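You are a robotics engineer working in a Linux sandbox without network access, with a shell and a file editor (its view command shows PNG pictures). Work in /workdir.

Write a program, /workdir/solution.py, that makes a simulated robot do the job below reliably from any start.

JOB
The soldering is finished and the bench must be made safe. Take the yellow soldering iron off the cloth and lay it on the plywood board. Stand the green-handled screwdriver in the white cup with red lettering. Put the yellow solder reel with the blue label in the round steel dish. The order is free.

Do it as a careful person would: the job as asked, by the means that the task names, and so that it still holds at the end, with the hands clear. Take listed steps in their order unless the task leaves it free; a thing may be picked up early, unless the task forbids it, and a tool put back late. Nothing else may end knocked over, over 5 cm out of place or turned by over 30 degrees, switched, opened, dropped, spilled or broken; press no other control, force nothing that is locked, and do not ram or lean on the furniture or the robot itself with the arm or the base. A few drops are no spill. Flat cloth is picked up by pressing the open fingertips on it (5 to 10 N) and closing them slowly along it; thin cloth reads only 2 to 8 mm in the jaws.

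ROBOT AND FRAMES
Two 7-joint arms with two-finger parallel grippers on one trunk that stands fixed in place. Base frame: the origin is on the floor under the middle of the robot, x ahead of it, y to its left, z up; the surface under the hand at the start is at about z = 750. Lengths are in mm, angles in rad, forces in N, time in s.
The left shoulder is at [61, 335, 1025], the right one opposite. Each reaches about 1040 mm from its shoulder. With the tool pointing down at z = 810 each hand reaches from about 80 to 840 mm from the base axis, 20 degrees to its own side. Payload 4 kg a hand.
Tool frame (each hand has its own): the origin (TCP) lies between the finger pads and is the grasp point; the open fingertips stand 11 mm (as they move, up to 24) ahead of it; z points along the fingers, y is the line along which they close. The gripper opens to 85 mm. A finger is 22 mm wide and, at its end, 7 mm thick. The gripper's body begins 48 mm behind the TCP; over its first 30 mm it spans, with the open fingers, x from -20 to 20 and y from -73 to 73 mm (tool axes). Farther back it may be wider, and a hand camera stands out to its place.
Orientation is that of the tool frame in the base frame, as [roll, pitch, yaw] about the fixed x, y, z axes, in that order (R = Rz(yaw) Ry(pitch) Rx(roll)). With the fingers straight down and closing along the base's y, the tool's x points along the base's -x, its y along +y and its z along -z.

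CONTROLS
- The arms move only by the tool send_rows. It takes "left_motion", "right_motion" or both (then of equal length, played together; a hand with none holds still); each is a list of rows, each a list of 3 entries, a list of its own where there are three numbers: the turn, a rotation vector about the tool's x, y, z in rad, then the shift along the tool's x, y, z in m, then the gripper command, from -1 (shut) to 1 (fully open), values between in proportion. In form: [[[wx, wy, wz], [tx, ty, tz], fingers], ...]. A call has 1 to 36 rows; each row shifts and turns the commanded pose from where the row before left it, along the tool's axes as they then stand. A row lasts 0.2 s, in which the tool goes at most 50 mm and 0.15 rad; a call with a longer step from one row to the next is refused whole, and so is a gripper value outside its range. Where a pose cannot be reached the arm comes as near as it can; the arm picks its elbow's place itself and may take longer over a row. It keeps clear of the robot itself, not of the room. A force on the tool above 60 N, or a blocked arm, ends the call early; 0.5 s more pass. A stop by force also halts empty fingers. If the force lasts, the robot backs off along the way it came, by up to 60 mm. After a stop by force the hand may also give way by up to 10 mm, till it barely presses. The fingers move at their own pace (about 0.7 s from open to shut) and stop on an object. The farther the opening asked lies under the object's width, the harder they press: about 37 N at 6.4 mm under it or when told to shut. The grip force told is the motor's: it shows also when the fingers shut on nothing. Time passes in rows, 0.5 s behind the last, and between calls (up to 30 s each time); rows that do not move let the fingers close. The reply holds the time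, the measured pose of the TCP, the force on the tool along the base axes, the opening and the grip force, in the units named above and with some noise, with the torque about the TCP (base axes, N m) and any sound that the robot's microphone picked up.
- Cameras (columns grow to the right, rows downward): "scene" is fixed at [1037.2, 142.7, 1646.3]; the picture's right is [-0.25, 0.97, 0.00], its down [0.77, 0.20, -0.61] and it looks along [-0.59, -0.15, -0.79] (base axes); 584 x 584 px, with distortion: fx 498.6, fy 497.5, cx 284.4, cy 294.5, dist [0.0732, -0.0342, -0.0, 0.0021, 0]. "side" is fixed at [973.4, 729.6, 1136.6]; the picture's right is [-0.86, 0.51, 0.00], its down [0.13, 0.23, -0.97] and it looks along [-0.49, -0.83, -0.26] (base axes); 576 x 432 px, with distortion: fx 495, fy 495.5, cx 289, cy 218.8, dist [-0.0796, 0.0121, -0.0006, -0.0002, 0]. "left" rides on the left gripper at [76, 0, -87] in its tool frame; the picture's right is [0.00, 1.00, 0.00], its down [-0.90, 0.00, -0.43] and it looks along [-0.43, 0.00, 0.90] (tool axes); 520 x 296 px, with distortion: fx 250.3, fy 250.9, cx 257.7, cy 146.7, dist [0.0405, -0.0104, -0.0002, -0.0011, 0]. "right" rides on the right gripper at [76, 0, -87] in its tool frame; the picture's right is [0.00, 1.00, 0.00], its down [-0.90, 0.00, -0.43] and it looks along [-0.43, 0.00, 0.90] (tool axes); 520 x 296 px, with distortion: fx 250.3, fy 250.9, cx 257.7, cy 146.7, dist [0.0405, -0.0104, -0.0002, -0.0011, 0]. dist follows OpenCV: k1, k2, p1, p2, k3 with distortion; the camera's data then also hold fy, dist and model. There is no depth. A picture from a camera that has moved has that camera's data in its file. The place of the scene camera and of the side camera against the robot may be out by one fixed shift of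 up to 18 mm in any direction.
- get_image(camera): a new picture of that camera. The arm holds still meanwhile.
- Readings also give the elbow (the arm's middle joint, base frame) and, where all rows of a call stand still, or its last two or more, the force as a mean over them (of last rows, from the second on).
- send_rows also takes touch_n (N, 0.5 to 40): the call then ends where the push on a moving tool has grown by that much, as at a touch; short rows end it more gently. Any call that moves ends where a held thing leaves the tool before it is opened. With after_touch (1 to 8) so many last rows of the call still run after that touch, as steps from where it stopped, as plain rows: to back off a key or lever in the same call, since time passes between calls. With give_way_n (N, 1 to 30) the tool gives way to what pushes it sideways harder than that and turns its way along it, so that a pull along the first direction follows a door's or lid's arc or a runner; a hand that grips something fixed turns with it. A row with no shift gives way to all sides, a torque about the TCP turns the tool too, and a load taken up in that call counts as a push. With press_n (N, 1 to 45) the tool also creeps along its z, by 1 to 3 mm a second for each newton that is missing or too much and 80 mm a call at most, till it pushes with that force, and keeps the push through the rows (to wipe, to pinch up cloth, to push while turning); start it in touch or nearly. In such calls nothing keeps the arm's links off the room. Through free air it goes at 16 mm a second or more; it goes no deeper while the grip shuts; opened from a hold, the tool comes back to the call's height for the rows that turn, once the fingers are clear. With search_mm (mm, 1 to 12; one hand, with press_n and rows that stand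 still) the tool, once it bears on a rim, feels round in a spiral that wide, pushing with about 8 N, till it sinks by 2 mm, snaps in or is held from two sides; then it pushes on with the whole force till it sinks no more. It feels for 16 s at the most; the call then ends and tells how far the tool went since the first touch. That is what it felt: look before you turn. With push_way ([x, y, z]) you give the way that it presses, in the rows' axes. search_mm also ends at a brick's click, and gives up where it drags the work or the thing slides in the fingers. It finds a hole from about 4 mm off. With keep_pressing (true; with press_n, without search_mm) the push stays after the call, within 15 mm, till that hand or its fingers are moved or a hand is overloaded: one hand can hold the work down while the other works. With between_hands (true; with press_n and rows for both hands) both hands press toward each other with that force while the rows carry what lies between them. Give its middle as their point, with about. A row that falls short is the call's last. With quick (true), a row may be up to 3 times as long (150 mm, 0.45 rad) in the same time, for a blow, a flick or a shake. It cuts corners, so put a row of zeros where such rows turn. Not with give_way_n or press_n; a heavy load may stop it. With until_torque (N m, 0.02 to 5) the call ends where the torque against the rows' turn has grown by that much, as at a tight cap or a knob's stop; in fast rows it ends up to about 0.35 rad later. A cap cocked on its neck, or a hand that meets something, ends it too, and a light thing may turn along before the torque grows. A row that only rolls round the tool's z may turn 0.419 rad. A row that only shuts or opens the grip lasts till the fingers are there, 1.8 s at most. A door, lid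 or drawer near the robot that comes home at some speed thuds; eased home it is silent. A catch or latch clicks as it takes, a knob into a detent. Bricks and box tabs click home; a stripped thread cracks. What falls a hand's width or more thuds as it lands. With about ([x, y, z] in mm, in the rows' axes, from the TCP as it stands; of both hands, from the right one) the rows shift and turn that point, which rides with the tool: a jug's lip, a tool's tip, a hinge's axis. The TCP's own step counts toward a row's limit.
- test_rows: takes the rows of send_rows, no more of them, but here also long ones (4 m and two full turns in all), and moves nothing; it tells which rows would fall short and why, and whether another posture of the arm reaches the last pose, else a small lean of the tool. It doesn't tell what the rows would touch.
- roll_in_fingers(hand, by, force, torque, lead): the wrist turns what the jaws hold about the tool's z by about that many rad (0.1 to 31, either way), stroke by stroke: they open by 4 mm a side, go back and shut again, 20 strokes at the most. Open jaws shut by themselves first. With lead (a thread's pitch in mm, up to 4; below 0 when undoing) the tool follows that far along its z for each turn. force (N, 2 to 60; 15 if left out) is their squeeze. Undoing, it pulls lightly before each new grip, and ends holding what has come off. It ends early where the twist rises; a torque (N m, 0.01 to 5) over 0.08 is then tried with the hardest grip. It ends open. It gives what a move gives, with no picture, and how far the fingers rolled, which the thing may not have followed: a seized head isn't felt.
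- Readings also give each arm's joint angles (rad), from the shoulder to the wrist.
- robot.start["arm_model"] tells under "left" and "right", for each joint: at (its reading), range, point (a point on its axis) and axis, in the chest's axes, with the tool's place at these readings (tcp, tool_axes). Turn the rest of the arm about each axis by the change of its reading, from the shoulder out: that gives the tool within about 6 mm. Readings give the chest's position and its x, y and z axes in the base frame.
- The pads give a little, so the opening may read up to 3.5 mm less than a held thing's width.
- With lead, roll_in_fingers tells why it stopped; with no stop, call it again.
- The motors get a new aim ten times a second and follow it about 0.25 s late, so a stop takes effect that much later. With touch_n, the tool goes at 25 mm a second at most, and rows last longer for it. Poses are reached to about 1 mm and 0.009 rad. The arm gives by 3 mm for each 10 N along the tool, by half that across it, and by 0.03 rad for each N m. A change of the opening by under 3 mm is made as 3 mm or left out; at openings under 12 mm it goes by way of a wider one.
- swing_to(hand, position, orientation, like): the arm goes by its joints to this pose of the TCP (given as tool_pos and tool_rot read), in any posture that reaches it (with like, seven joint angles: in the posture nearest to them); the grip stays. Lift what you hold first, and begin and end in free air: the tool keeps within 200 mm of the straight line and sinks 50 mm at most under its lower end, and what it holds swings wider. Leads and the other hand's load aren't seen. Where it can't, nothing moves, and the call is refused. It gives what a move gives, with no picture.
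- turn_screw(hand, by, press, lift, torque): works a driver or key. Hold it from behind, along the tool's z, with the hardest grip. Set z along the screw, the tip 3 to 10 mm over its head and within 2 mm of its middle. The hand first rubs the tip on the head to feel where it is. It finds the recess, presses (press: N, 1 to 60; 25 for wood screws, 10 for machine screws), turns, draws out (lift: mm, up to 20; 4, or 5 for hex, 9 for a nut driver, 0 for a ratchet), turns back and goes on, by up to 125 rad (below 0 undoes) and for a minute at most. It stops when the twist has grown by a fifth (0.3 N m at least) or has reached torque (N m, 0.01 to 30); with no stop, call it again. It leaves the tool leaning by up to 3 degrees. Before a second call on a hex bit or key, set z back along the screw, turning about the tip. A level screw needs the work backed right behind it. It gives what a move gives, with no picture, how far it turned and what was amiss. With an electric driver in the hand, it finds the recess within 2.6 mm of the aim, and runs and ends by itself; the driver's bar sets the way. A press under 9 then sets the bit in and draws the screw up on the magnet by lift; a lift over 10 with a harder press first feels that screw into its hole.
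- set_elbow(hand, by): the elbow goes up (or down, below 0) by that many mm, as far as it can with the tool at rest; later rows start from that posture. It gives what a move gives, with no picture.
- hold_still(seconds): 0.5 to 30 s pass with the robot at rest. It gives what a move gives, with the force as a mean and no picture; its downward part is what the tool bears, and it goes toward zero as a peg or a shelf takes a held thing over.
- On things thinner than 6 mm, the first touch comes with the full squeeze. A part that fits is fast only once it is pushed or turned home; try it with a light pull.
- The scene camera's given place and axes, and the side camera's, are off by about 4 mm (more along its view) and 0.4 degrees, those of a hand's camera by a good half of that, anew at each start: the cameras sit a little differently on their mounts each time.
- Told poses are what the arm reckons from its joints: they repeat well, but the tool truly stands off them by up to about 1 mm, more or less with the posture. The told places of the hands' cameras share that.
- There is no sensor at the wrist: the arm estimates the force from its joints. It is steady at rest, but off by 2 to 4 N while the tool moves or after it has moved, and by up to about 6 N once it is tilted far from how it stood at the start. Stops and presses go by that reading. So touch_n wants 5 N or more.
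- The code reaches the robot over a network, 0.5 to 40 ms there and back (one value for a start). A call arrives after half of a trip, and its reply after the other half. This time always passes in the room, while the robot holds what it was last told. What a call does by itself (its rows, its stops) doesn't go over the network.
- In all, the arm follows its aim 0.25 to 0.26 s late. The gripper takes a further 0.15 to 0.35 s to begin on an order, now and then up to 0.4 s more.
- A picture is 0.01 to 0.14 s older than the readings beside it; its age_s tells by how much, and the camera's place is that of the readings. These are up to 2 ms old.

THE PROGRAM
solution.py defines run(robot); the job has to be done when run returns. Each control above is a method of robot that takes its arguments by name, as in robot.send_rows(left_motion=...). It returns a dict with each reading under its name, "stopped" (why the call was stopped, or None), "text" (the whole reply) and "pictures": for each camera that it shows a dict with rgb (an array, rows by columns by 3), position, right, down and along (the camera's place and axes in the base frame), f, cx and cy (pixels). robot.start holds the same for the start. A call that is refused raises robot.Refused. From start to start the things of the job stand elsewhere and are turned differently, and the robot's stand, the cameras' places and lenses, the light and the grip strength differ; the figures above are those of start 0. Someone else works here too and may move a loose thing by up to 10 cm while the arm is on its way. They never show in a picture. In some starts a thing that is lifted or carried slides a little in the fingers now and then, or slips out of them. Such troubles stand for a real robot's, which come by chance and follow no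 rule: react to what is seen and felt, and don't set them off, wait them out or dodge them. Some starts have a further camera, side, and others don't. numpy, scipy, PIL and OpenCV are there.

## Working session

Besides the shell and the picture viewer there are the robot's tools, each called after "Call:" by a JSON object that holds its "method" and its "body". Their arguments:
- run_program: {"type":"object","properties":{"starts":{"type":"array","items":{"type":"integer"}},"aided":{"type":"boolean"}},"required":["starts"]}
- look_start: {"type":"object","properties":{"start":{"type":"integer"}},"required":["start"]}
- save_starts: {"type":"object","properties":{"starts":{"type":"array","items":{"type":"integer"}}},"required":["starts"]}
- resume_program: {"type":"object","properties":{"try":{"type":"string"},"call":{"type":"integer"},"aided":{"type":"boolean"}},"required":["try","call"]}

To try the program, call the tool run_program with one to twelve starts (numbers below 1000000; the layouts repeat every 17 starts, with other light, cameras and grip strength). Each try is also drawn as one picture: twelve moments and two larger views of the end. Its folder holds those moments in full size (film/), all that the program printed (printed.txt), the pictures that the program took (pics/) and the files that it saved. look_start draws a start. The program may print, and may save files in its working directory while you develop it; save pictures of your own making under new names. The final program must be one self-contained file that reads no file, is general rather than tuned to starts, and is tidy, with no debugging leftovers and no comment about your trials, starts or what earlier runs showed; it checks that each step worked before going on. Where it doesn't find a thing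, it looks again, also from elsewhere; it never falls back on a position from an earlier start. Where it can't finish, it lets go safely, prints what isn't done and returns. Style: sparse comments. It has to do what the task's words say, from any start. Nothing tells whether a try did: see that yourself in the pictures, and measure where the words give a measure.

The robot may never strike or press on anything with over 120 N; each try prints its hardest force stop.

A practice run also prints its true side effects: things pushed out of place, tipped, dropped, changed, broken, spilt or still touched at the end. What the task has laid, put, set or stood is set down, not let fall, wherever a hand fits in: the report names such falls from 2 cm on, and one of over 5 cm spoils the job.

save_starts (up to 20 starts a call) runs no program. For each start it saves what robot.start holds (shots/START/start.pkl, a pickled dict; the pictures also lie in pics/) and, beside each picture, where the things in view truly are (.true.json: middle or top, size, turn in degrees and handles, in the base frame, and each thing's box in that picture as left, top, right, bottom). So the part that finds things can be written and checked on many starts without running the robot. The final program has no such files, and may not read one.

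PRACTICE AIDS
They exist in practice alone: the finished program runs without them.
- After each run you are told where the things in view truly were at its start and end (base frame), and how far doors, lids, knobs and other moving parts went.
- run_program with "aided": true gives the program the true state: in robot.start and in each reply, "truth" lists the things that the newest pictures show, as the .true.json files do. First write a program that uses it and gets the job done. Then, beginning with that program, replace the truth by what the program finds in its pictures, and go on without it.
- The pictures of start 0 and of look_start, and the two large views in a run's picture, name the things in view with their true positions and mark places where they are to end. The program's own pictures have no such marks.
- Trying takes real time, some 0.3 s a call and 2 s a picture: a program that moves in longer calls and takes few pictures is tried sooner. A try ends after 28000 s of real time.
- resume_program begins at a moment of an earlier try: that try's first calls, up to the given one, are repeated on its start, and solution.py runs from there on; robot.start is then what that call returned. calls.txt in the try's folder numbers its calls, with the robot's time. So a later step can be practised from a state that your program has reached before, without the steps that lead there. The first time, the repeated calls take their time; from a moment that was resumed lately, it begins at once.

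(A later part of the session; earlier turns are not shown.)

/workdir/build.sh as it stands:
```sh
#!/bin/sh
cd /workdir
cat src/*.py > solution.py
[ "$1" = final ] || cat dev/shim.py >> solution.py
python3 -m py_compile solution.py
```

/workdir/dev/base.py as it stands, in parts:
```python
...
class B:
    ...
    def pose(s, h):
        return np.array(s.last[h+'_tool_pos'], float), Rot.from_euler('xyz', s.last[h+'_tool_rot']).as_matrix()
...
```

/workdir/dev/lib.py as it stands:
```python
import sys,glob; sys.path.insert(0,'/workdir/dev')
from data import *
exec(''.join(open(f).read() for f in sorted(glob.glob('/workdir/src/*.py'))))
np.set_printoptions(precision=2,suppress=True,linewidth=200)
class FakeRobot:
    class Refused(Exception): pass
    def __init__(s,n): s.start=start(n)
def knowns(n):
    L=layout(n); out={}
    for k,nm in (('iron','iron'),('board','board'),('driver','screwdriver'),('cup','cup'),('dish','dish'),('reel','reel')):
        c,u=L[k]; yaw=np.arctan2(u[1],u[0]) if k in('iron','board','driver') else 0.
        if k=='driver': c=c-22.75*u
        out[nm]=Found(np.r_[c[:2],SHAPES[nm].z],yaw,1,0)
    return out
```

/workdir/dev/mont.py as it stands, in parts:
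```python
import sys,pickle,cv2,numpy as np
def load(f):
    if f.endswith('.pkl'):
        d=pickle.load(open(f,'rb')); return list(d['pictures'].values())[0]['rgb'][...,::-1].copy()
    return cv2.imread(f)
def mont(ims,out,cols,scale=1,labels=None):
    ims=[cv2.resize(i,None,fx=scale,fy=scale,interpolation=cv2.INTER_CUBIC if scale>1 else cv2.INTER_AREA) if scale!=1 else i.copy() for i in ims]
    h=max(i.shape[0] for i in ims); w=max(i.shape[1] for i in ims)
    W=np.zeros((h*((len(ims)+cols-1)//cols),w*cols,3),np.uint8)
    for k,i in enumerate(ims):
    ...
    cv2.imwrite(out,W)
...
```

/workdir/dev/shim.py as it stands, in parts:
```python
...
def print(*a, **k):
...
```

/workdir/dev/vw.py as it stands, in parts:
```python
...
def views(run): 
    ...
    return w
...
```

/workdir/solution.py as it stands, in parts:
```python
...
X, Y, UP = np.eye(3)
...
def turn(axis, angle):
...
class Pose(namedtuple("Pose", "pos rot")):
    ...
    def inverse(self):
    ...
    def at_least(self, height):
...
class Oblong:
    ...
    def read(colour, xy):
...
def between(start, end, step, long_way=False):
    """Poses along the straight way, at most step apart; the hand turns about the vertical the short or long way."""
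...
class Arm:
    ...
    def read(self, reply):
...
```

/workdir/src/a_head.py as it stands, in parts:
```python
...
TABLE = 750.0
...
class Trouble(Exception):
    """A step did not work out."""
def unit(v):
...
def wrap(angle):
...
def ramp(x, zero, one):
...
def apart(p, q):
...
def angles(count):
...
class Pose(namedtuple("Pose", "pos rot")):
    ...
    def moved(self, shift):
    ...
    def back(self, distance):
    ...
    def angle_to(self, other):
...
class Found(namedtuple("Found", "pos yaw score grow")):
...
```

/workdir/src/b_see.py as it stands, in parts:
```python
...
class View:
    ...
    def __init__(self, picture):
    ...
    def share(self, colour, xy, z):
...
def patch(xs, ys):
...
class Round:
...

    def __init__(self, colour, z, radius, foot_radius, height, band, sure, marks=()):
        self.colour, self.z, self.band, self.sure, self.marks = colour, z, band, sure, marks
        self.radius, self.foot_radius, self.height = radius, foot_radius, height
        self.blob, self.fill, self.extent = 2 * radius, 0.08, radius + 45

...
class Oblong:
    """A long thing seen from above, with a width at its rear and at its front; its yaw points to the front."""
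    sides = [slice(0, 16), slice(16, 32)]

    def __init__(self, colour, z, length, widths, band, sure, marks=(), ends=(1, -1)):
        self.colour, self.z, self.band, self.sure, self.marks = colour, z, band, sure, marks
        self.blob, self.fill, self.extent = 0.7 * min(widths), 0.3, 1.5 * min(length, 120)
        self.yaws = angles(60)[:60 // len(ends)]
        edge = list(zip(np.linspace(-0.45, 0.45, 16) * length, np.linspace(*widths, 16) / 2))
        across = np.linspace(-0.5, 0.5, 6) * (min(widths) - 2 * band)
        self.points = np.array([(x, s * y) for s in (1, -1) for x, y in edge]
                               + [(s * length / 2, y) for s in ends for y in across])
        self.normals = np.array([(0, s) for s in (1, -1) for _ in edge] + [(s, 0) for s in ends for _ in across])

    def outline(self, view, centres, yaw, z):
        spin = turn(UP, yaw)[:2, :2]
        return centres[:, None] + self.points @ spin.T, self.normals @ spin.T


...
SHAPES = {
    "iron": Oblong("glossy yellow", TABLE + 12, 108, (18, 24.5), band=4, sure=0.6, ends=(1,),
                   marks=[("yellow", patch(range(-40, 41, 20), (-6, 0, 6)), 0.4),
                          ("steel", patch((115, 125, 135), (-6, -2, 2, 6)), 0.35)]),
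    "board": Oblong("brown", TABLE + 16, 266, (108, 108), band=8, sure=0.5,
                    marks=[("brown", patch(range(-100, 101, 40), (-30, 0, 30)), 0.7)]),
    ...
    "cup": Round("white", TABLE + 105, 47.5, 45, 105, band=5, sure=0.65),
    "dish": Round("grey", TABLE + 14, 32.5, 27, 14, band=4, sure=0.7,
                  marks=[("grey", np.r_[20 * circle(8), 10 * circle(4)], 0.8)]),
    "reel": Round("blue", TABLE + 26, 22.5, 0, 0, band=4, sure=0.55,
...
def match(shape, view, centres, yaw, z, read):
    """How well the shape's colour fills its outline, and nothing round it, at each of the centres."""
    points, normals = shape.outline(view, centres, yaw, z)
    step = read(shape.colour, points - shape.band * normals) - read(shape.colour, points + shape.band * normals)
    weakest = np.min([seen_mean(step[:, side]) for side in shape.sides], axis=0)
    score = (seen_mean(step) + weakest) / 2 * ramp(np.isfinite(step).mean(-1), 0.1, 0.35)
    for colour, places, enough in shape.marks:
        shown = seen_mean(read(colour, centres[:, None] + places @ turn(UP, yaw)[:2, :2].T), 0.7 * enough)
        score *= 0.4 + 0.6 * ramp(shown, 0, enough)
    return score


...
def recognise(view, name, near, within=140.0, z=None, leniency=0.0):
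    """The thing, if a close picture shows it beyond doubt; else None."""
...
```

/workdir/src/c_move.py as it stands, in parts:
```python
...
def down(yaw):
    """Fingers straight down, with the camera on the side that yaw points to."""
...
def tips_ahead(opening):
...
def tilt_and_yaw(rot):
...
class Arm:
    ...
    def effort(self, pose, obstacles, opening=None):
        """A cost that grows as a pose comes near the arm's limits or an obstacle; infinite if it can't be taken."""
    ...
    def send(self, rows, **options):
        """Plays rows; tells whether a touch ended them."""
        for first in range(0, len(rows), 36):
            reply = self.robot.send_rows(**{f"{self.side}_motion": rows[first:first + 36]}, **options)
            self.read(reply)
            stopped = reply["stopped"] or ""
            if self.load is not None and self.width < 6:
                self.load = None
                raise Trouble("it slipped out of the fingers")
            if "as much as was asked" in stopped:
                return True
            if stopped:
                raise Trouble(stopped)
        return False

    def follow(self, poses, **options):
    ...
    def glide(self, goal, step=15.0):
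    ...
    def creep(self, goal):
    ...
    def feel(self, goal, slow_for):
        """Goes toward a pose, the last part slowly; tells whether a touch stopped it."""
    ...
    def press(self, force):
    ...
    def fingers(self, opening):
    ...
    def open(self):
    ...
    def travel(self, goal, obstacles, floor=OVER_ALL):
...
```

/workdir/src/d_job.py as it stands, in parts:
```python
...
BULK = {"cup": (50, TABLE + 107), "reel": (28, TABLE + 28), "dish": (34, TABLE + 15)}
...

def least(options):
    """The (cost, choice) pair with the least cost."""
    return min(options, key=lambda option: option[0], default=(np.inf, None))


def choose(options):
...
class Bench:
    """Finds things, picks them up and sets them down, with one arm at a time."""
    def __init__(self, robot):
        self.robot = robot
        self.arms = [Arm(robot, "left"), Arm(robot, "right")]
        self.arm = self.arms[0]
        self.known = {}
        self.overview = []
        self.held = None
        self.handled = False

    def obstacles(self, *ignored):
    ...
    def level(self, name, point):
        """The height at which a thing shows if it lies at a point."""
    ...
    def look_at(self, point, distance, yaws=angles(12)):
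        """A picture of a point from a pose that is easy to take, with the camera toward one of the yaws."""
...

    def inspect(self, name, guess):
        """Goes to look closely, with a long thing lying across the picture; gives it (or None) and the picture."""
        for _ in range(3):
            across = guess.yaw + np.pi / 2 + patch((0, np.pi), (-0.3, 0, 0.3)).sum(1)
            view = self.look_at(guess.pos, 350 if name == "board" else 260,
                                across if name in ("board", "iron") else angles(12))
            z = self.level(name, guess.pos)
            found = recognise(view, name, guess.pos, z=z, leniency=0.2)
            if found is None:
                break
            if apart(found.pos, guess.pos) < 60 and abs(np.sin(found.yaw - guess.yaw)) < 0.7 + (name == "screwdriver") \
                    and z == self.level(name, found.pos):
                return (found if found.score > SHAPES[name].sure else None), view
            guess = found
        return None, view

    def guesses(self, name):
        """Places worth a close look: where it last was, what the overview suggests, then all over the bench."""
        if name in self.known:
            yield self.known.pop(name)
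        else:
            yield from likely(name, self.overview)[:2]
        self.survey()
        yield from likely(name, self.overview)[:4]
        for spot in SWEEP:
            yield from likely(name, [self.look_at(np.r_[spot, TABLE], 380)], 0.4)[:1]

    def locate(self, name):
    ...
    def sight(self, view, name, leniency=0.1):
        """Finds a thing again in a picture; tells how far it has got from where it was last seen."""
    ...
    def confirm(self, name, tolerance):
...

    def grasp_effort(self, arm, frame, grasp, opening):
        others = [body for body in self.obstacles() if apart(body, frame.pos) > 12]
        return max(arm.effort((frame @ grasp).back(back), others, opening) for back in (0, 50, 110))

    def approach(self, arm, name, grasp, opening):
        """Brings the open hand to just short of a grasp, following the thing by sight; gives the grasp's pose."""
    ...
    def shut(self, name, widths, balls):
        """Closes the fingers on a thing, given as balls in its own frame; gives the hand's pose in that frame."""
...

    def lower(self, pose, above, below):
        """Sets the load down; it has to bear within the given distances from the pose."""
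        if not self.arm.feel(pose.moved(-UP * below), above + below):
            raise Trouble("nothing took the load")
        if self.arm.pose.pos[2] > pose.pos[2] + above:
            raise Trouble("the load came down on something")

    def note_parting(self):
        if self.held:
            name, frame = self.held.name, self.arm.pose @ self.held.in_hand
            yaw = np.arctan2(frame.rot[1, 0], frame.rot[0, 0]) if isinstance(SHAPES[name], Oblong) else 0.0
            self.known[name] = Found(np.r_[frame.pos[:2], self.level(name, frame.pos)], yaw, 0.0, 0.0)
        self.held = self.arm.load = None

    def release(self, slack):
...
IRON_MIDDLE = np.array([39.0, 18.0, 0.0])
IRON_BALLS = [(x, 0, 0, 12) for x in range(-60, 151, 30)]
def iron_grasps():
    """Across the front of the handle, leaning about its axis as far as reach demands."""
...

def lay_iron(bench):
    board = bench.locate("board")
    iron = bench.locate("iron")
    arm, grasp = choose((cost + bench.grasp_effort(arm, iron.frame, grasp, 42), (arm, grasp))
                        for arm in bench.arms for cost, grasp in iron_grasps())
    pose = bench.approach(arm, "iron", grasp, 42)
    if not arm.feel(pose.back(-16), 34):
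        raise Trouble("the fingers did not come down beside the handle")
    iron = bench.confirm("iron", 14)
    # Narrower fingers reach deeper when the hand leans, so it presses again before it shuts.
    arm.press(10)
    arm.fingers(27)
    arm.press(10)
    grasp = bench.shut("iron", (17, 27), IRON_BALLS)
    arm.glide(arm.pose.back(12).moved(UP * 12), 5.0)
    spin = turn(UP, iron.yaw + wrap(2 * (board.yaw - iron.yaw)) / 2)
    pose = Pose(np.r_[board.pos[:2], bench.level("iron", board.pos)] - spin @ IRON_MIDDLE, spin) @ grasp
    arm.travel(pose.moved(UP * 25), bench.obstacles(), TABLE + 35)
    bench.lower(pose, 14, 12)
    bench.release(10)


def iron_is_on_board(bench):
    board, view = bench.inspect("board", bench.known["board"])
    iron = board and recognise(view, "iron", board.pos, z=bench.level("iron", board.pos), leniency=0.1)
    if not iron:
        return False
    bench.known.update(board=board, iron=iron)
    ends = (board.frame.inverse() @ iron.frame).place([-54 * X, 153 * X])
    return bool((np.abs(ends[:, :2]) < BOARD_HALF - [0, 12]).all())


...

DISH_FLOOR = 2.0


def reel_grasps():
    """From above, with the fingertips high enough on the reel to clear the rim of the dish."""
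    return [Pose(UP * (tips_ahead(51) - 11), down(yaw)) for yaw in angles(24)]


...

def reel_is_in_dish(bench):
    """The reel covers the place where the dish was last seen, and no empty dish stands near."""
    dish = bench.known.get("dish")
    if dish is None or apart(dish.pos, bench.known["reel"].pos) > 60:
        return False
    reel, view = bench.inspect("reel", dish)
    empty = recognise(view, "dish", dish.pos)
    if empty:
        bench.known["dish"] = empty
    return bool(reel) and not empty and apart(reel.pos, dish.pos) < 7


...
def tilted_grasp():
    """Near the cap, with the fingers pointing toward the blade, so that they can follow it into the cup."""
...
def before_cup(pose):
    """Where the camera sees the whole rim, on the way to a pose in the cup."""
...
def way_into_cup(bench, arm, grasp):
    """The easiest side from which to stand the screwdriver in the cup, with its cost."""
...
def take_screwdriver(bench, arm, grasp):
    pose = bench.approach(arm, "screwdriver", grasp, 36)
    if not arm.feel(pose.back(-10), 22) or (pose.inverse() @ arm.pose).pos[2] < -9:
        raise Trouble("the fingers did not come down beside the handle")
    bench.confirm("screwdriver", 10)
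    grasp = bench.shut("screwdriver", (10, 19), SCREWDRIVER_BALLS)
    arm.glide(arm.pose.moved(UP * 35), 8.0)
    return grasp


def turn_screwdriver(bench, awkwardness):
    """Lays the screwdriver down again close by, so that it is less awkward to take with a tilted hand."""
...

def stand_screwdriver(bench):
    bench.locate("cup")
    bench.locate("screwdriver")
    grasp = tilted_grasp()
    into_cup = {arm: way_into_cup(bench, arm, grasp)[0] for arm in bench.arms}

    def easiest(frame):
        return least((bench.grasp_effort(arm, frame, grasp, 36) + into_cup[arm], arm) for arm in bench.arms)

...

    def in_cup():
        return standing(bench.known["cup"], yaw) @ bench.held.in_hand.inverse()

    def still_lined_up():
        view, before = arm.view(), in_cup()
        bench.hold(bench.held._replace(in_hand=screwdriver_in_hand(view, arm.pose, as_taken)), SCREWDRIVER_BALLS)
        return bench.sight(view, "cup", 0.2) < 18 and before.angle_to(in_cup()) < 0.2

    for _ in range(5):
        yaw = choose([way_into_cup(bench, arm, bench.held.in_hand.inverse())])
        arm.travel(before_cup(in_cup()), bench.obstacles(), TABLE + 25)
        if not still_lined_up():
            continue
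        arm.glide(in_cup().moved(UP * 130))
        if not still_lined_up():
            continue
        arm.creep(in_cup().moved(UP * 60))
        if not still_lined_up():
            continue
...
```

View /workdir/viz/v.png

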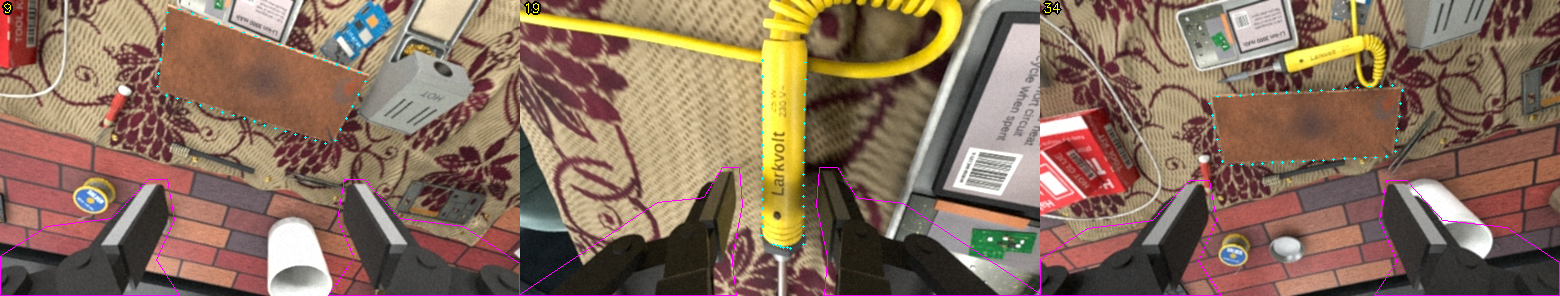

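```bash
cd /workdir && python3 - <<'E'
import cv2,numpy as np
ims=[cv2.imread(f'runs/011_start7/film/{n}.png') for n in ('02_48s','03_73s','04_100s')]
print([i.shape for i in ims])
cv2.imwrite('viz/v.png',np.hstack([cv2.resize(i,None,fx=520/i.shape[1],fy=520/i.shape[1]) for i in ims]))
E
ls runs/011_start7/pics | head -20
```

```text
[(400, 640, 3), (400, 640, 3), (400, 640, 3)]
000_left.json
000_left.png
000_right.json
000_right.png
000_scene.json
000_scene.png
000_side.json
000_side.png
005_scene.json
005_scene.png
006_left.json
006_left.png
007_right.json
007_right.png
010_left.json
010_left.png
013_left.json
013_left.png
015_left.json
015_left.png
```

View /workdir/viz/v.png

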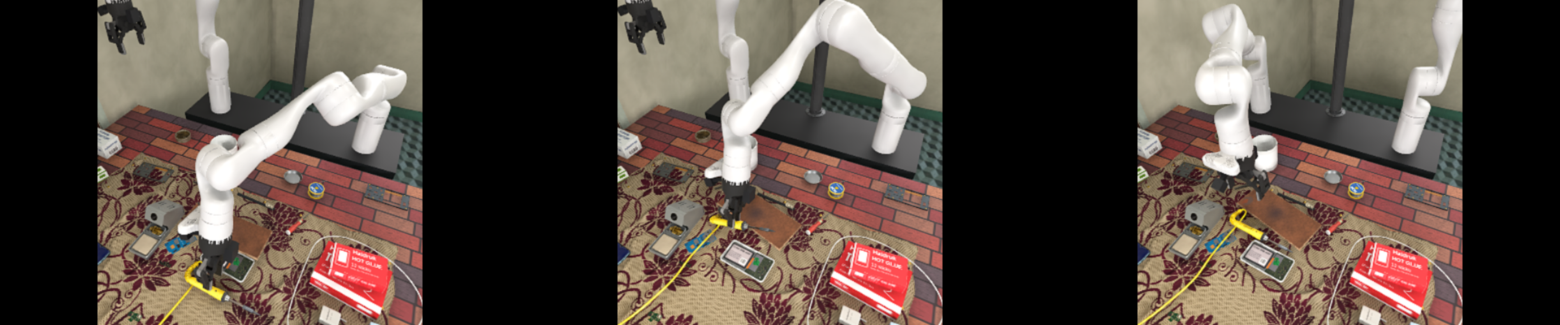

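```bash
cd /workdir && grep "see 9 \|see 7 " runs/011_start7/log.txt | head; cat src/*.py > solution.py && cat >> solution.py <<'E'

def run(robot):
    np.set_printoptions(precision=1, suppress=True)
    arm = Arm.__new__(Arm); arm.robot, arm.side, arm.opening, arm.load = robot, "left", 0.0, None
    arm.read(robot.start)
    goal = Pose(np.array([659.5, 6.6, 819.6]), turn(UP, -0.02) @ arm.pose.rot)
    start = arm.pose.at_least(816.4)
    way = between(arm.pose, start, 10) + between(start, goal, 20)
    for k in range(0, len(way), 2):
        steps = [b.inverse() @ a for b, a in zip([arm.pose] + way[k:k + 2], way[k:k + 2])]
        r = robot.send_rows(left_motion=[[Rotation.from_matrix(s.rot).as_rotvec().tolist(), (s.pos / 1000).tolist(), -1] for s in steps])
        arm.read(r)
        t = {t["name"]: t for t in robot.get_image(camera="scene")["truth"]}
        print(r["clock"], arm.pose.pos, r["left_ft_force"], r["left_moment"], arm.width, *[(t[n]["centre"], t[n]["yaw"], t[n]["tilt"], t[n]["foot_top_z"]) for n in ("soldering iron", "plywood work board") if n in t])
E
```

```text
  27.1    see 7 cup [ 392.3 -111.6]@0 s0.99 g1.3 (0.0s)
  33.0    see 9 board [644.6  30.9]@90 s0.79 g-0.7 (0.2s)
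```

Call:
{"method": "resume_program", "body": {"try": "runs/011_start7", "call": 24, "aided": true}}

```text
start 7: the program ran to its end; ended at 67 s after 12 calls; force stops 0; side effects: soldering iron was let fall 3 cm into its place; picture: runs/012_start7/film.png
truly, at the start (base frame, mm): soldering iron middle [804.0, 115.0, 762.0], turned 90.0 degrees; plywood work board middle [644.0, 30.0, 761.0], turned 90.0 degrees; green screwdriver middle [283.0, -217.0, 756.0], turned -150.0 degrees; white tool cup middle [391.0, -113.0, 803.0], turned 90.0 degrees; solder reel middle [372.0, 243.0, 763.0], turned -126.0 degrees; steel parts dish middle [355.0, 141.0, 757.0], turned -172.0 degrees; steel tweezers middle [514.0, -110.0, 754.0], turned 93.0 degrees; tweezers leg middle [520.0, -120.0, 754.0], turned to -0.0 degrees (shut 0.0, open 5.0); black board brush middle [505.0, 65.0, 758.0], turned 87.0 degrees; pale phone mid-frame middle [540.0, -330.0, 753.0], turned 95.0 degrees; iron stand middle [733.0, -153.0, 792.0], turned 90.0 degrees; flux tin middle [330.0, -350.0, 760.0], turned 90.0 degrees
truly, at the end (base frame, mm): soldering iron middle [744.0, 83.0, 766.0], turned 109.0 degrees; plywood work board middle [644.0, 30.0, 761.0], turned 90.0 degrees; green screwdriver middle [283.0, -217.0, 756.0], turned -150.0 degrees; white tool cup middle [391.0, -113.0, 803.0], turned 90.0 degrees; solder reel middle [372.0, 243.0, 763.0], turned -126.0 degrees; steel parts dish middle [355.0, 141.0, 757.0], turned -172.0 degrees; phone battery middle [726.0, 56.0, 754.0], turned 87.0 degrees; blue main board middle [735.0, -70.0, 751.0], turned 62.0 degrees; opened white phone middle [728.0, 84.0, 753.0], turned 86.0 degrees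; small green sensor board middle [722.0, 111.0, 757.0], turned 100.0 degrees; iron stand middle [733.0, -153.0, 792.0], turned 90.0 degrees; black antenna board middle [809.0, -69.0, 751.0], turned 93.0 degrees; black board brush middle [505.0, 65.0, 758.0], turned 87.0 degrees; brass wool middle [739.0, -153.0, 764.0], turned 90.0 degrees; tweezers leg middle [520.0, -120.0, 754.0], turned to -0.0 degrees (shut 0.0, open 5.0); steel tweezers middle [514.0, -110.0, 754.0], turned 93.0 degrees
truly, parts that move: tweezers leg turns from 0 (shut) to 5 (open) degrees: -0 at the start, -0 to -0 on the way, -0 at the end
62.6 [817.8  97.1 815.7] [1.4, -0.6, 1.6] [-0.06, 0.39, -0.03] 22.4 ([805.0, 115.0, 801.0], 89.0, 2, [786.0, 816.0]) ([644.0, 30.0, 761.0], 90.0, 7, [750.0, 772.0])
63.5 [786.2  79.  817.2] [-0.5, 1.4, 0.0] [-0.23, -0.11, -0.18] 22.4 ([774.0, 98.0, 803.0], 89.0, 1, [788.0, 817.0]) ([644.0, 30.0, 761.0], 90.0, 7, [750.0, 772.0])
64.6 [754.8  61.7 818.3] [-0.1, 1.3, 1.2] [-0.17, 0.11, -0.01] 0.0 ([744.0, 83.0, 766.0], 109.0, 9, [749.0, 782.0]) ([644.0, 30.0, 761.0], 90.0, 7, [750.0, 772.0])
65.6 [722.9  43.  818.7] [1.9, 0.5, 0.9] [-0.01, 0.35, -0.15] 0.0 ([744.0, 83.0, 766.0], 109.0, 9, [749.0, 782.0]) ([644.0, 30.0, 761.0], 90.0, 7, [750.0, 772.0])
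66.5 [692.4  25.5 819. ] [-0.7, 1.3, 0.1] [-0.13, -0.26, -0.06] 0.0 ([744.0, 83.0, 766.0], 109.0, 9, [749.0, 782.0]) ([644.0, 30.0, 761.0], 90.0, 7, [750.0, 772.0])
67.5 [658.5   6.2 819.5] [-0.9, 0.8, -0.4] [0.01, -0.13, -0.08] 0.0 ([744.0, 83.0, 766.0], 109.0, 9, [749.0, 782.0]) ([644.0, 30.0, 761.0], 90.0, 7, [750.0, 772.0])
```

```bash
cd /workdir && cat src/*.py > solution.py && cat >> solution.py <<'E'

def run(robot):
    np.set_printoptions(precision=1, suppress=True)
    robot.hold_still(seconds=0.5) if False else None
    t = {t["name"]: t for t in robot.start["truth"]} if "truth" in robot.start else {}
    for cam in ("scene", "left", "scene"):
        r = robot.get_image(camera=cam)
        t = {t["name"]: t for t in r["truth"]}
        print(r["clock"], r["left_tool_pos"], r["left_ft_force"], r["left_moment"], r["left_width"], *[(t[n]["centre"], t[n]["yaw"], t[n]["tilt"], t[n]["foot_top_z"]) for n in ("soldering iron", "plywood work board") if n in t])
        if cam == "left": robot.hold_still(seconds=2)
E
```

```text
(no output)
```

Call:
{"method": "resume_program", "body": {"try": "runs/011_start7", "call": 25, "aided": true}}

```text
start 7: the program crashed; ended at 65 s after 1 calls; force stops 0; side effects: iron is still touched; picture: runs/013_start7/film.png
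truly, at the start (base frame, mm): soldering iron middle [804.0, 115.0, 762.0], turned 90.0 degrees; plywood work board middle [644.0, 30.0, 761.0], turned 90.0 degrees; green screwdriver middle [283.0, -217.0, 756.0], turned -150.0 degrees; white tool cup middle [391.0, -113.0, 803.0], turned 90.0 degrees; solder reel middle [372.0, 243.0, 763.0], turned -126.0 degrees; steel parts dish middle [355.0, 141.0, 757.0], turned -172.0 degrees; steel tweezers middle [514.0, -110.0, 754.0], turned 93.0 degrees; tweezers leg middle [520.0, -120.0, 754.0], turned to -0.0 degrees (shut 0.0, open 5.0); black board brush middle [505.0, 65.0, 758.0], turned 87.0 degrees; pale phone mid-frame middle [540.0, -330.0, 753.0], turned 95.0 degrees; iron stand middle [733.0, -153.0, 792.0], turned 90.0 degrees; flux tin middle [330.0, -350.0, 760.0], turned 90.0 degrees
truly, at the end (base frame, mm): soldering iron middle [662.0, 34.0, 817.0], turned 116.0 degrees; plywood work board middle [625.0, 22.0, 762.0], turned 82.0 degrees; green screwdriver middle [283.0, -217.0, 756.0], turned -150.0 degrees; white tool cup middle [391.0, -113.0, 803.0], turned 90.0 degrees; solder reel middle [372.0, 243.0, 763.0], turned -126.0 degrees; steel parts dish middle [355.0, 141.0, 757.0], turned -172.0 degrees; phone battery middle [726.0, 56.0, 754.0], turned 87.0 degrees; opened white phone middle [728.0, 84.0, 753.0], turned 86.0 degrees; small green sensor board middle [722.0, 111.0, 757.0], turned 100.0 degrees; blue main board middle [735.0, -71.0, 751.0], turned 63.0 degrees; black antenna board middle [809.0, -69.0, 751.0], turned 93.0 degrees; iron stand middle [733.0, -153.0, 792.0], turned 90.0 degrees; black board brush middle [505.0, 65.0, 758.0], turned 87.0 degrees; brass wool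 middle [739.0, -153.0, 764.0], turned 90.0 degrees; tip sponge middle [789.0, -153.0, 760.0]; tweezers leg middle [520.0, -120.0, 754.0], turned to -0.0 degrees (shut 0.0, open 5.0)
truly, parts that move: tweezers leg turns from 0 (shut) to 5 (open) degrees: -0 at the start, -0 to -0 on the way, -0 at the end
Traceback (most recent call last):
  File "solution.py", line 1042, in run
    print(r["clock"], r["left_tool_pos"], r["left_ft_force"], r["left_moment"], r["left_width"], *[(t[n]["centre"], t[n]["yaw"], t[n]["tilt"], t[n]["foot_top_z"]) for n in ("soldering iron", "plywood work board") if n in t])
          ~^^^^^^^^^
KeyError: 'clock'
```

```bash
cd /workdir && ls runs/013_start7 runs/013_start7/film runs/013_start7/pics; python3 - <<'E'
import cv2,numpy as np,glob
f=sorted(glob.glob('runs/013_start7/pics/*scene.png'))[-1]
im=cv2.imread(f); cv2.imwrite('viz/v.png',cv2.resize(im[220:480,80:380],None,fx=3,fy=3,interpolation=cv2.INTER_CUBIC)); print(f)
E
```

```text
runs/013_start7:
calls.txt
film
film.png
pics
printed.txt
solution.py

runs/013_start7/film:
00_60s.png
01_60s.png
02_60s.png
03_65s.png
04_65s.png
05_65s.png
06_65s.png
07_65s.png
08_65s.png
09_65s.png
10_65s.png
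11_65s.png

runs/013_start7/pics:
036_scene.json
036_scene.png
runs/013_start7/pics/036_scene.png
```

View /workdir/viz/v.png

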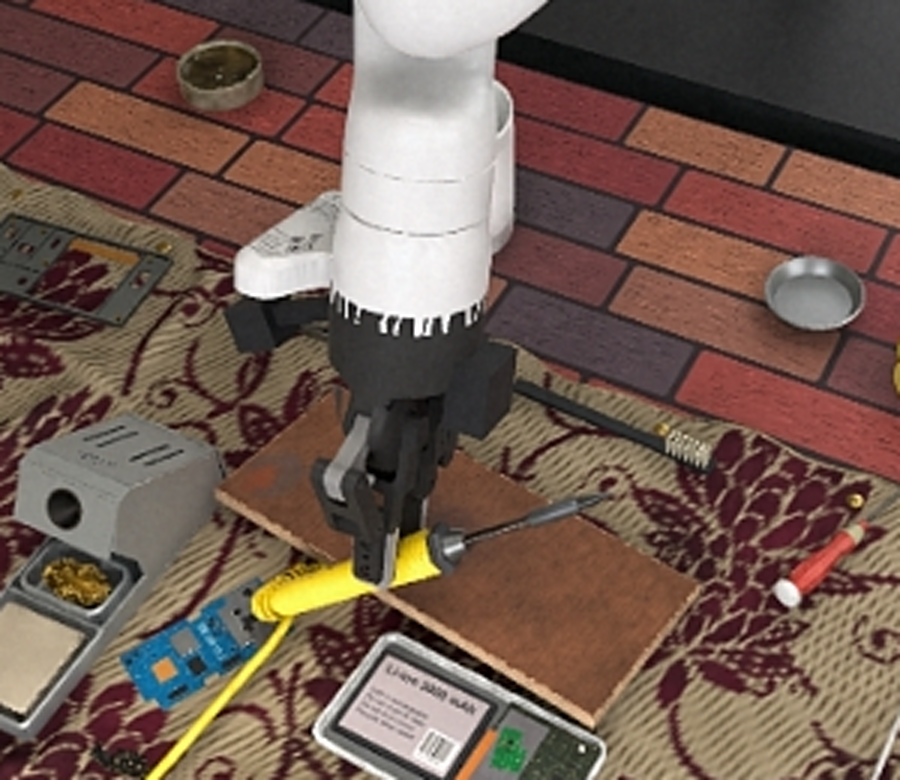

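```bash
cd /workdir && python3 - <<'E'
import sys; sys.path.insert(0,'/workdir/dev')
from vw import *
for run,name in (('011_start13','white tool cup'),('011_start9','green screwdriver'),('011_start11','solder reel'),('011_start8','solder reel')):
    print(run); last=None; out=[]
    for v in views(run):
        t=[t for t in v['truth'] or [] if t['name']==name]
        c=t[0]['centre'] if t else None
        out.append((v['n'],v['side'][0],v['pos'].round().astype(int).tolist(),c))
    first=next(o[3] for o in out if o[3]); k=next(i for i,o in enumerate(out) if o[3] and apart(o[3],first)>8)
    j=max(i for i in range(k) if out[i][3])
    for o in out[j:k+2]: print('  ',o)
E
```

```text
011_start13
   (79, 'l', [245, 101, 925], [259.0, -21.0, 803.0])
   (85, 'r', [266, 115, 884], [327.0, -78.0, 803.0])
   (87, 'r', [267, 110, 819], [327.0, -78.0, 803.0])
011_start9
   (65, 'l', [486, -77, 873], [442.0, -166.0, 756.0])
   (67, 'l', [474, -106, 816], [382.0, -249.0, 756.0])
   (71, 'l', [286, -64, 1022], [382.0, -249.0, 756.0])
011_start11
   (42, 'r', [247, 135, 896], [253.0, 119.0, 763.0])
   (44, 'r', [249, 129, 830], [287.0, 75.0, 763.0])
   (48, 'r', [256, 103, 943], [288.0, 74.0, 763.0])
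011_start8
   (39, 'l', [403, 388, 896], [406.0, 405.0, 763.0])
   (41, 'l', [404, 388, 830], [399.0, 375.0, 763.0])
   (45, 'l', [377, 374, 943], [386.0, 320.0, 763.0])
```

```bash
cd /workdir && python3 - <<'E'
p='src/d_job.py'; s=open(p).read()
def rep(a,b,cnt=1):
    global s
    assert s.count(a)>=1,a
    s=s.replace(a,b)
def block(start,end,new):
    global s
    i=s.index(start); j=s.index(end,i); s=s[:i]+new+s[j:]

rep('''def least(options):''','''class Places(dict):
    def __missing__(self, name):
        raise Trouble(f"it is not known where the {name} is")


def least(options):''')
rep('self.known = {}','self.known = Places()')
block('    def inspect(self','    def guesses(','''    def inspect(self, name, guess):
        """Goes to look closely, with a long thing lying across the picture; gives it (or None) and the picture."""
        is_long = name in ("board", "iron")
        for _ in range(3):
            across = guess.yaw + np.pi / 2 + patch((0, np.pi), (-0.3, 0, 0.3)).sum(1)
            view = self.look_at(guess.pos, 350 if name == "board" else 260, across if is_long else angles(12))
            z = self.level(name, guess.pos)
            found = recognise(view, name, guess.pos, z=z, leniency=0.2)
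            if found is None:
                break
            askew = is_long and abs(np.sin(found.yaw - guess.yaw)) > 0.7
            if apart(found.pos, guess.pos) < 60 and z == self.level(name, found.pos) and not askew:
                return (found if found.score > SHAPES[name].sure else None), view
            guess = found
        return None, view

''')
rep('''    def grasp_effort(self''','''    def confirm_between_fingers(self, name):
        found, (colour, places, enough) = self.known[name], SHAPES[name].marks[0]
        if self.arm.view().share(colour, found.pos[:2] + places @ found.frame.rot[:2, :2].T, found.pos[2]) < enough / 2:
            raise Trouble(f"the {name} is not between the fingers")

    def grasp_effort(self''')
block('    def lower(self','    def note_parting','''    def lower(self, pose, above, below, settle=False):
        """Sets the load down; it has to bear within the given distances from the pose."""
        arm = self.arm
        if not arm.feel(pose.moved(-UP * below), above + below):
            raise Trouble("nothing took the load")
        if settle and arm.pose.pos[2] > pose.pos[2] + 8:
            arm.press(9)
        if arm.pose.pos[2] > pose.pos[2] + above:
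            raise Trouble("the load came down on something")

''')
block('def lay_iron','def iron_is_on_board','''def on_board(bench, iron_yaw):
    """The iron's frame when it lies along the middle of the board, turned as little as may be."""
    board = bench.known["board"]
    spin = turn(UP, iron_yaw + wrap(2 * (board.yaw - iron_yaw)) / 2)
    return Pose(np.r_[board.pos[:2], bench.level("iron", board.pos)] - spin @ IRON_MIDDLE, spin)


def lay_iron(bench):
    bench.locate("board")
    iron = bench.locate("iron")
    arm, grasp = choose((cost + bench.grasp_effort(arm, iron.frame, grasp, 42), (arm, grasp))
                        for arm in bench.arms for cost, grasp in iron_grasps())
    pose = bench.approach(arm, "iron", grasp, 42)
    if not arm.feel(pose.back(-16), 34):
        raise Trouble("the fingers did not come down beside the handle")
    bench.confirm_between_fingers("iron")
    # Narrower fingers reach deeper when the hand leans, so it presses again before it shuts.
    arm.press(10)
    arm.fingers(27)
    arm.press(10)
    grasp = bench.shut("iron", (17, 27), IRON_BALLS)
    arm.follow(between(arm.pose, arm.pose.back(12).moved(UP * 12), 5.0))
    # It comes over the board sideways, high enough for an end that droops, and only then moves along it.
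    frame = on_board(bench, iron.yaw)
    over, along = (frame @ grasp).moved(UP * 42), frame.rot[:, 0]
    arm.glide(arm.pose.back((over.pos[2] - arm.pose.pos[2]) / -arm.pose.rot[2, 2]), 10.0)
    arm.travel(over.moved(along * np.clip(along @ (arm.pose.pos - over.pos), -90, 90)), bench.obstacles(), TABLE + 35)
    try:
        bench.sight(arm.view(), "board")
    except Trouble as trouble:
        print(trouble)
    pose = on_board(bench, iron.yaw) @ grasp
    arm.travel(pose.moved(UP * 42), bench.obstacles(), TABLE + 35)
    bench.lower(pose, 14, 22, settle=True)
    bench.release(10)


''')
rep('DISH_FLOOR = 2.0','DISH_FLOOR = 5.0\nREEL_BALLS = [(0, 0, -13, 15), (0, 0, 0, 26)]')
block('def reel_grasps','def reel_is_in_dish','''def reel_grasp(lean):
    """From above, with the fingertips high enough on the reel to clear the rim of the dish."""
    return Pose(UP * (11 * abs(lean) - 14), turn(Y, lean) @ down(0)).back(tips_ahead(51))


def spun(grasp):
    return [Pose(np.zeros(3), turn(UP, yaw)) @ grasp for yaw in angles(24)]


def short_of(pose, distance, height):
    """Where a held reel leaves the dish in the camera's sight."""
    return pose.moved(UP * height - distance * unit(pose.rot[:, 0] * [1, 1, 0]))


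def in_dish(bench):
    return Pose(np.r_[bench.known["dish"].pos[:2], SHAPES["reel"].z + DISH_FLOOR], np.eye(3))


def reel_set_down(bench, arm, grasp, coming_from):
    """The easiest pose in which to set the reel into the dish, with its cost."""
    others = bench.obstacles("dish", "reel")
    return least((max(arm.effort(pose, others, 66), arm.effort(short_of(pose, 70, 35), others, 52))
                  + 0.15 * pose.angle_to(coming_from), pose) for pose in (in_dish(bench) @ way for way in spun(grasp)))


def reel_pick(bench, arm, lean):
    """The easiest grasp with this lean from which the arm also gets to the dish, with its cost."""
    cost, grasp = least((bench.grasp_effort(arm, bench.known["reel"].frame, grasp, 76) + 0.1 * grasp.angle_to(arm.pose),
                         grasp) for grasp in spun(reel_grasp(lean)))
    cost += reel_set_down(bench, arm, grasp, grasp)[0] + 3 * abs(lean) + 2 * max(lean, 0) + 0.3 * (arm is not bench.arm)
    return cost, (arm, grasp)


def put_reel(bench):
    if "dish" not in bench.known:
        bench.locate("dish")
    bench.locate("reel")
    arm, grasp = choose(reel_pick(bench, arm, lean) for arm in bench.arms for lean in (0, -0.18, 0.18, -0.36, 0.36))
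    arm.creep(bench.approach(arm, "reel", grasp, 76))
    bench.confirm("reel", 8)
    grasp = bench.shut("reel", (42, 56), REEL_BALLS)
    arm.glide(arm.pose.moved(UP * 35), 8.0)
    for _ in range(4):
        pose = choose([reel_set_down(bench, arm, grasp, arm.pose)])
        arm.travel(short_of(pose, 70, 35), bench.obstacles(), TABLE + 25)
        view = arm.view()
        guess = bench.known.pop("dish")
        dish = recognise(view, "dish", guess.pos, leniency=0.15)
        if dish is None:
            raise Trouble("the dish is no longer in sight")
        bench.known["dish"] = dish
        if apart(dish.pos, guess.pos) > 20:
            continue
        arm.glide(short_of(pose.moved(dish.pos - guess.pos), 48, 28))
        # Dish and reel are measured in one picture, so that the camera's own error drops out.
        view, top = arm.view(), (arm.pose @ bench.held.in_hand).pos
        again = recognise(view, "dish", dish.pos, 30, leniency=0.15)
        reel = recognise(view, "reel", top, 25, top[2], leniency=0.25)
        if again and reel and apart(again.pos, dish.pos) < 5:
            pose = Pose(np.r_[(arm.pose.pos + again.pos - reel.pos)[:2], pose.pos[2]], pose.rot)
            arm.glide(pose.moved(UP * 20), 10.0)
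            bench.lower(pose, 6, 10)
            bench.release(12)
            return
    raise Trouble("the reel could not be lined up with the dish")


''')
rep('''    bench.confirm("screwdriver", 10)
''','''    bench.confirm_between_fingers("screwdriver")
''')
block('def stand_screwdriver','    def in_cup():','''def tilted_pick(bench):
    """A function that gives the better arm, with its cost, to take the screwdriver from a frame to the cup."""
    grasp = tilted_grasp()
    costs = {arm: way_into_cup(bench, arm, grasp)[0] for arm in bench.arms}
    return lambda frame: least((bench.grasp_effort(arm, frame, grasp, 36) + cost - min(costs.values()), arm)
                               for arm, cost in costs.items() if np.isfinite(cost))


def stand_screwdriver(bench):
    for may_turn in (True, False):
        bench.locate("cup")
        pick = tilted_pick(bench)
        cost, arm = pick(bench.locate("screwdriver").frame)
        if cost < 1.2 or not may_turn:
            break
        turn_screwdriver(bench, lambda frame: pick(frame)[0])
    arm = choose([(cost, arm)])
    as_taken = take_screwdriver(bench, arm, tilted_grasp()).inverse()

''')
rep('arm.travel(before_cup(in_cup()), bench.obstacles(), TABLE + 25)','arm.travel(before_cup(in_cup()), bench.obstacles(), BULK["cup"][1] + 5)')
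open(p,'w').write(s)

p='src/c_move.py'; s=open(p).read()
rep('if self.load is not None and self.width < 6:','if self.load is not None and (self.width < 6 or "left the tool" in stopped):')
open(p,'w').write(s)

p='src/b_see.py'; s=open(p).read()
rep('''    def __init__(self, colour, z, radius, foot_radius, height, band, sure, marks=()):
        self.colour, self.z, self.band, self.sure, self.marks = colour, z, band, sure, marks
''','''    def __init__(self, colour, z, radius, foot_radius, height, band, sure, marks=(), in_view=0.35):
        self.colour, self.z, self.band, self.sure, self.marks, self.in_view = colour, z, band, sure, marks, in_view
''')
rep('''    sides = [slice(0, 16), slice(16, 32)]
''','''    sides = [slice(0, 16), slice(16, 32)]
    in_view = 0.35
''')
rep('ramp(np.isfinite(step).mean(-1), 0.1, 0.35)','ramp(np.isfinite(step).mean(-1) - shape.in_view, -0.25, 0)')
rep('''band=4, sure=0.7,
''','''band=4, sure=0.7, in_view=0.75,
''')
open(p,'w').write(s)
E
./build.sh; cat > dev/feas_reel.py <<'E'
import sys; sys.path.insert(0,'/workdir/dev')
from lib import *
b=Bench(FakeRobot(0))
def F(n,x,y): return Found(np.array([x,y,SHAPES[n].z]),0.,1,0)
rng=np.random.default_rng(0)
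bad=0
import collections; cnt=collections.Counter()
for k in range(60):
    r=(rng.uniform(215,500),rng.uniform(-50,580)); d=(rng.uniform(225,500),rng.uniform(-200,480))
    if k<8: r,d=[((240,164),(429,360)),((275,300),(394,393)),((450,520),(291,307)),((220,335),(450,-150)),((480,560),(230,335)),((230,500),(230,335)),((215,335),(400,450)),((480,580),(300,-200))][k]
    b.known=Places(reel=F('reel',*r),dish=F('dish',*d))
    c,(arm,g)=least(reel_pick(b,arm,lean) for arm in b.arms for lean in (0,-0.18,0.18,-0.36,0.36))
    lean=np.arcsin(g.rot[2,0]); cnt[(arm.side,round(-lean,2))]+=1
    if k<8 or c>2.5: print(np.round(r),np.round(d),arm.side,round(c,2),'lean',round(-lean,2),'yaw',round(np.degrees(tilt_and_yaw(g.rot)[1])))
print(cnt)
E
time python3 dev/feas_reel.py
```

```text
[240 164] [429 360] right 1.71 lean -0.18 yaw 150
[275 300] [394 393] right 1.59 lean -0.36 yaw 135
[450 520] [291 307] left 2.71 lean 0.18 yaw 90
[220 335] [ 450 -150] right 0.88 lean -0.0 yaw 45
[480 560] [230 335] left inf lean -0.0 yaw 120
[230 500] [230 335] left inf lean -0.0 yaw 0
[215 335] [400 450] left 3.14 lean 0.36 yaw 0
[480 580] [ 300 -200] left 0.39 lean -0.0 yaw 120
[327. 511.] [287. 224.] left 2.54 lean 0.18 yaw 45
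[331. 523.] [237. 359.] left inf lean -0.0 yaw 120
Counter({('left', np.float64(-0.0)): 19, ('right', np.float64(-0.18)): 11, ('left', np.float64(0.18)): 11, ('right', np.float64(-0.0)): 9, ('right', np.float64(-0.36)): 7, ('left', np.float64(0.36)): 3})
real	0m59.220s
user	0m34.899s
sys	0m0.241s
```

```bash
cd /workdir && sed -i 's/for lean in (0, -0.18, 0.18, -0.36, 0.36))/for lean in np.arange(-3, 4) * 0.17)/' src/d_job.py && sed -i 's/for lean in (0,-0.18,0.18,-0.36,0.36)/for lean in np.arange(-3,4)*0.17/; s/range(60)/range(8)/' dev/feas_reel.py && python3 dev/feas_reel.py; ./build.sh; grep -h -A3 "== iron_is_on_board" runs/011*/log.txt >/dev/null; for r in runs/011*; do grep -B1 "iron_is_on_board True" $r/log.txt | head -1 | cut -c1-80; done
```

```text
[240 164] [429 360] right 1.65 lean -0.34 yaw 150
[275 300] [394 393] right 1.59 lean -0.34 yaw 150
[450 520] [291 307] left 2.72 lean 0.17 yaw 90
[220 335] [ 450 -150] right 0.88 lean -0.0 yaw 45
[480 560] [230 335] left 3.91 lean 0.51 yaw 135
[230 500] [230 335] right 2.16 lean -0.51 yaw 90
[215 335] [400 450] right 2.13 lean -0.51 yaw 135
[480 580] [ 300 -200] left 0.39 lean -0.0 yaw 120
Counter({('right', np.float64(-0.34)): 2, ('right', np.float64(-0.51)): 2, ('left', np.float64(0.17)): 1, ('right', np.float64(-0.0)): 1, ('left', np.float64(0.51)): 1, ('left', np.float64(-0.0)): 1})
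  88.0    see 35 iron [661.6  -6.8]@93 s0.89 g-0.2 (0.2s)
  80.1    see 36 iron [707.9  -5.9]@89 s0.94 g-0.2 (0.2s)
  79.4    see 32 iron [656.5  -6. ]@90 s0.89 g1.4 (0.2s)
 109.2    see 50 iron [661.6  53.3]@91 s0.92 g1.2 (0.2s)
  91.1    see 35 iron [657.6  46. ]@92 s0.88 g-0.3 (0.2s)
  96.3    see 41 iron [655.6  -5.8]@92 s0.90 g-0.0 (0.3s)
  77.5    see 32 iron [657.2  45.6]@92 s0.87 g1.2 (0.2s)
  94.6    see 41 iron [663.5 -20.7]@91 s0.94 g1.2 (0.3s)
 268.5    see 134 iron [599.3  -6.9]@81 s0.86 g1.1 (0.3s)
  78.5    see 32 iron [655.6  -4.9]@92 s0.77 g-0.6 (0.3s)
  78.0    see 32 iron [658.9  50.4]@92 s0.91 g-0.1 (0.2s)
```

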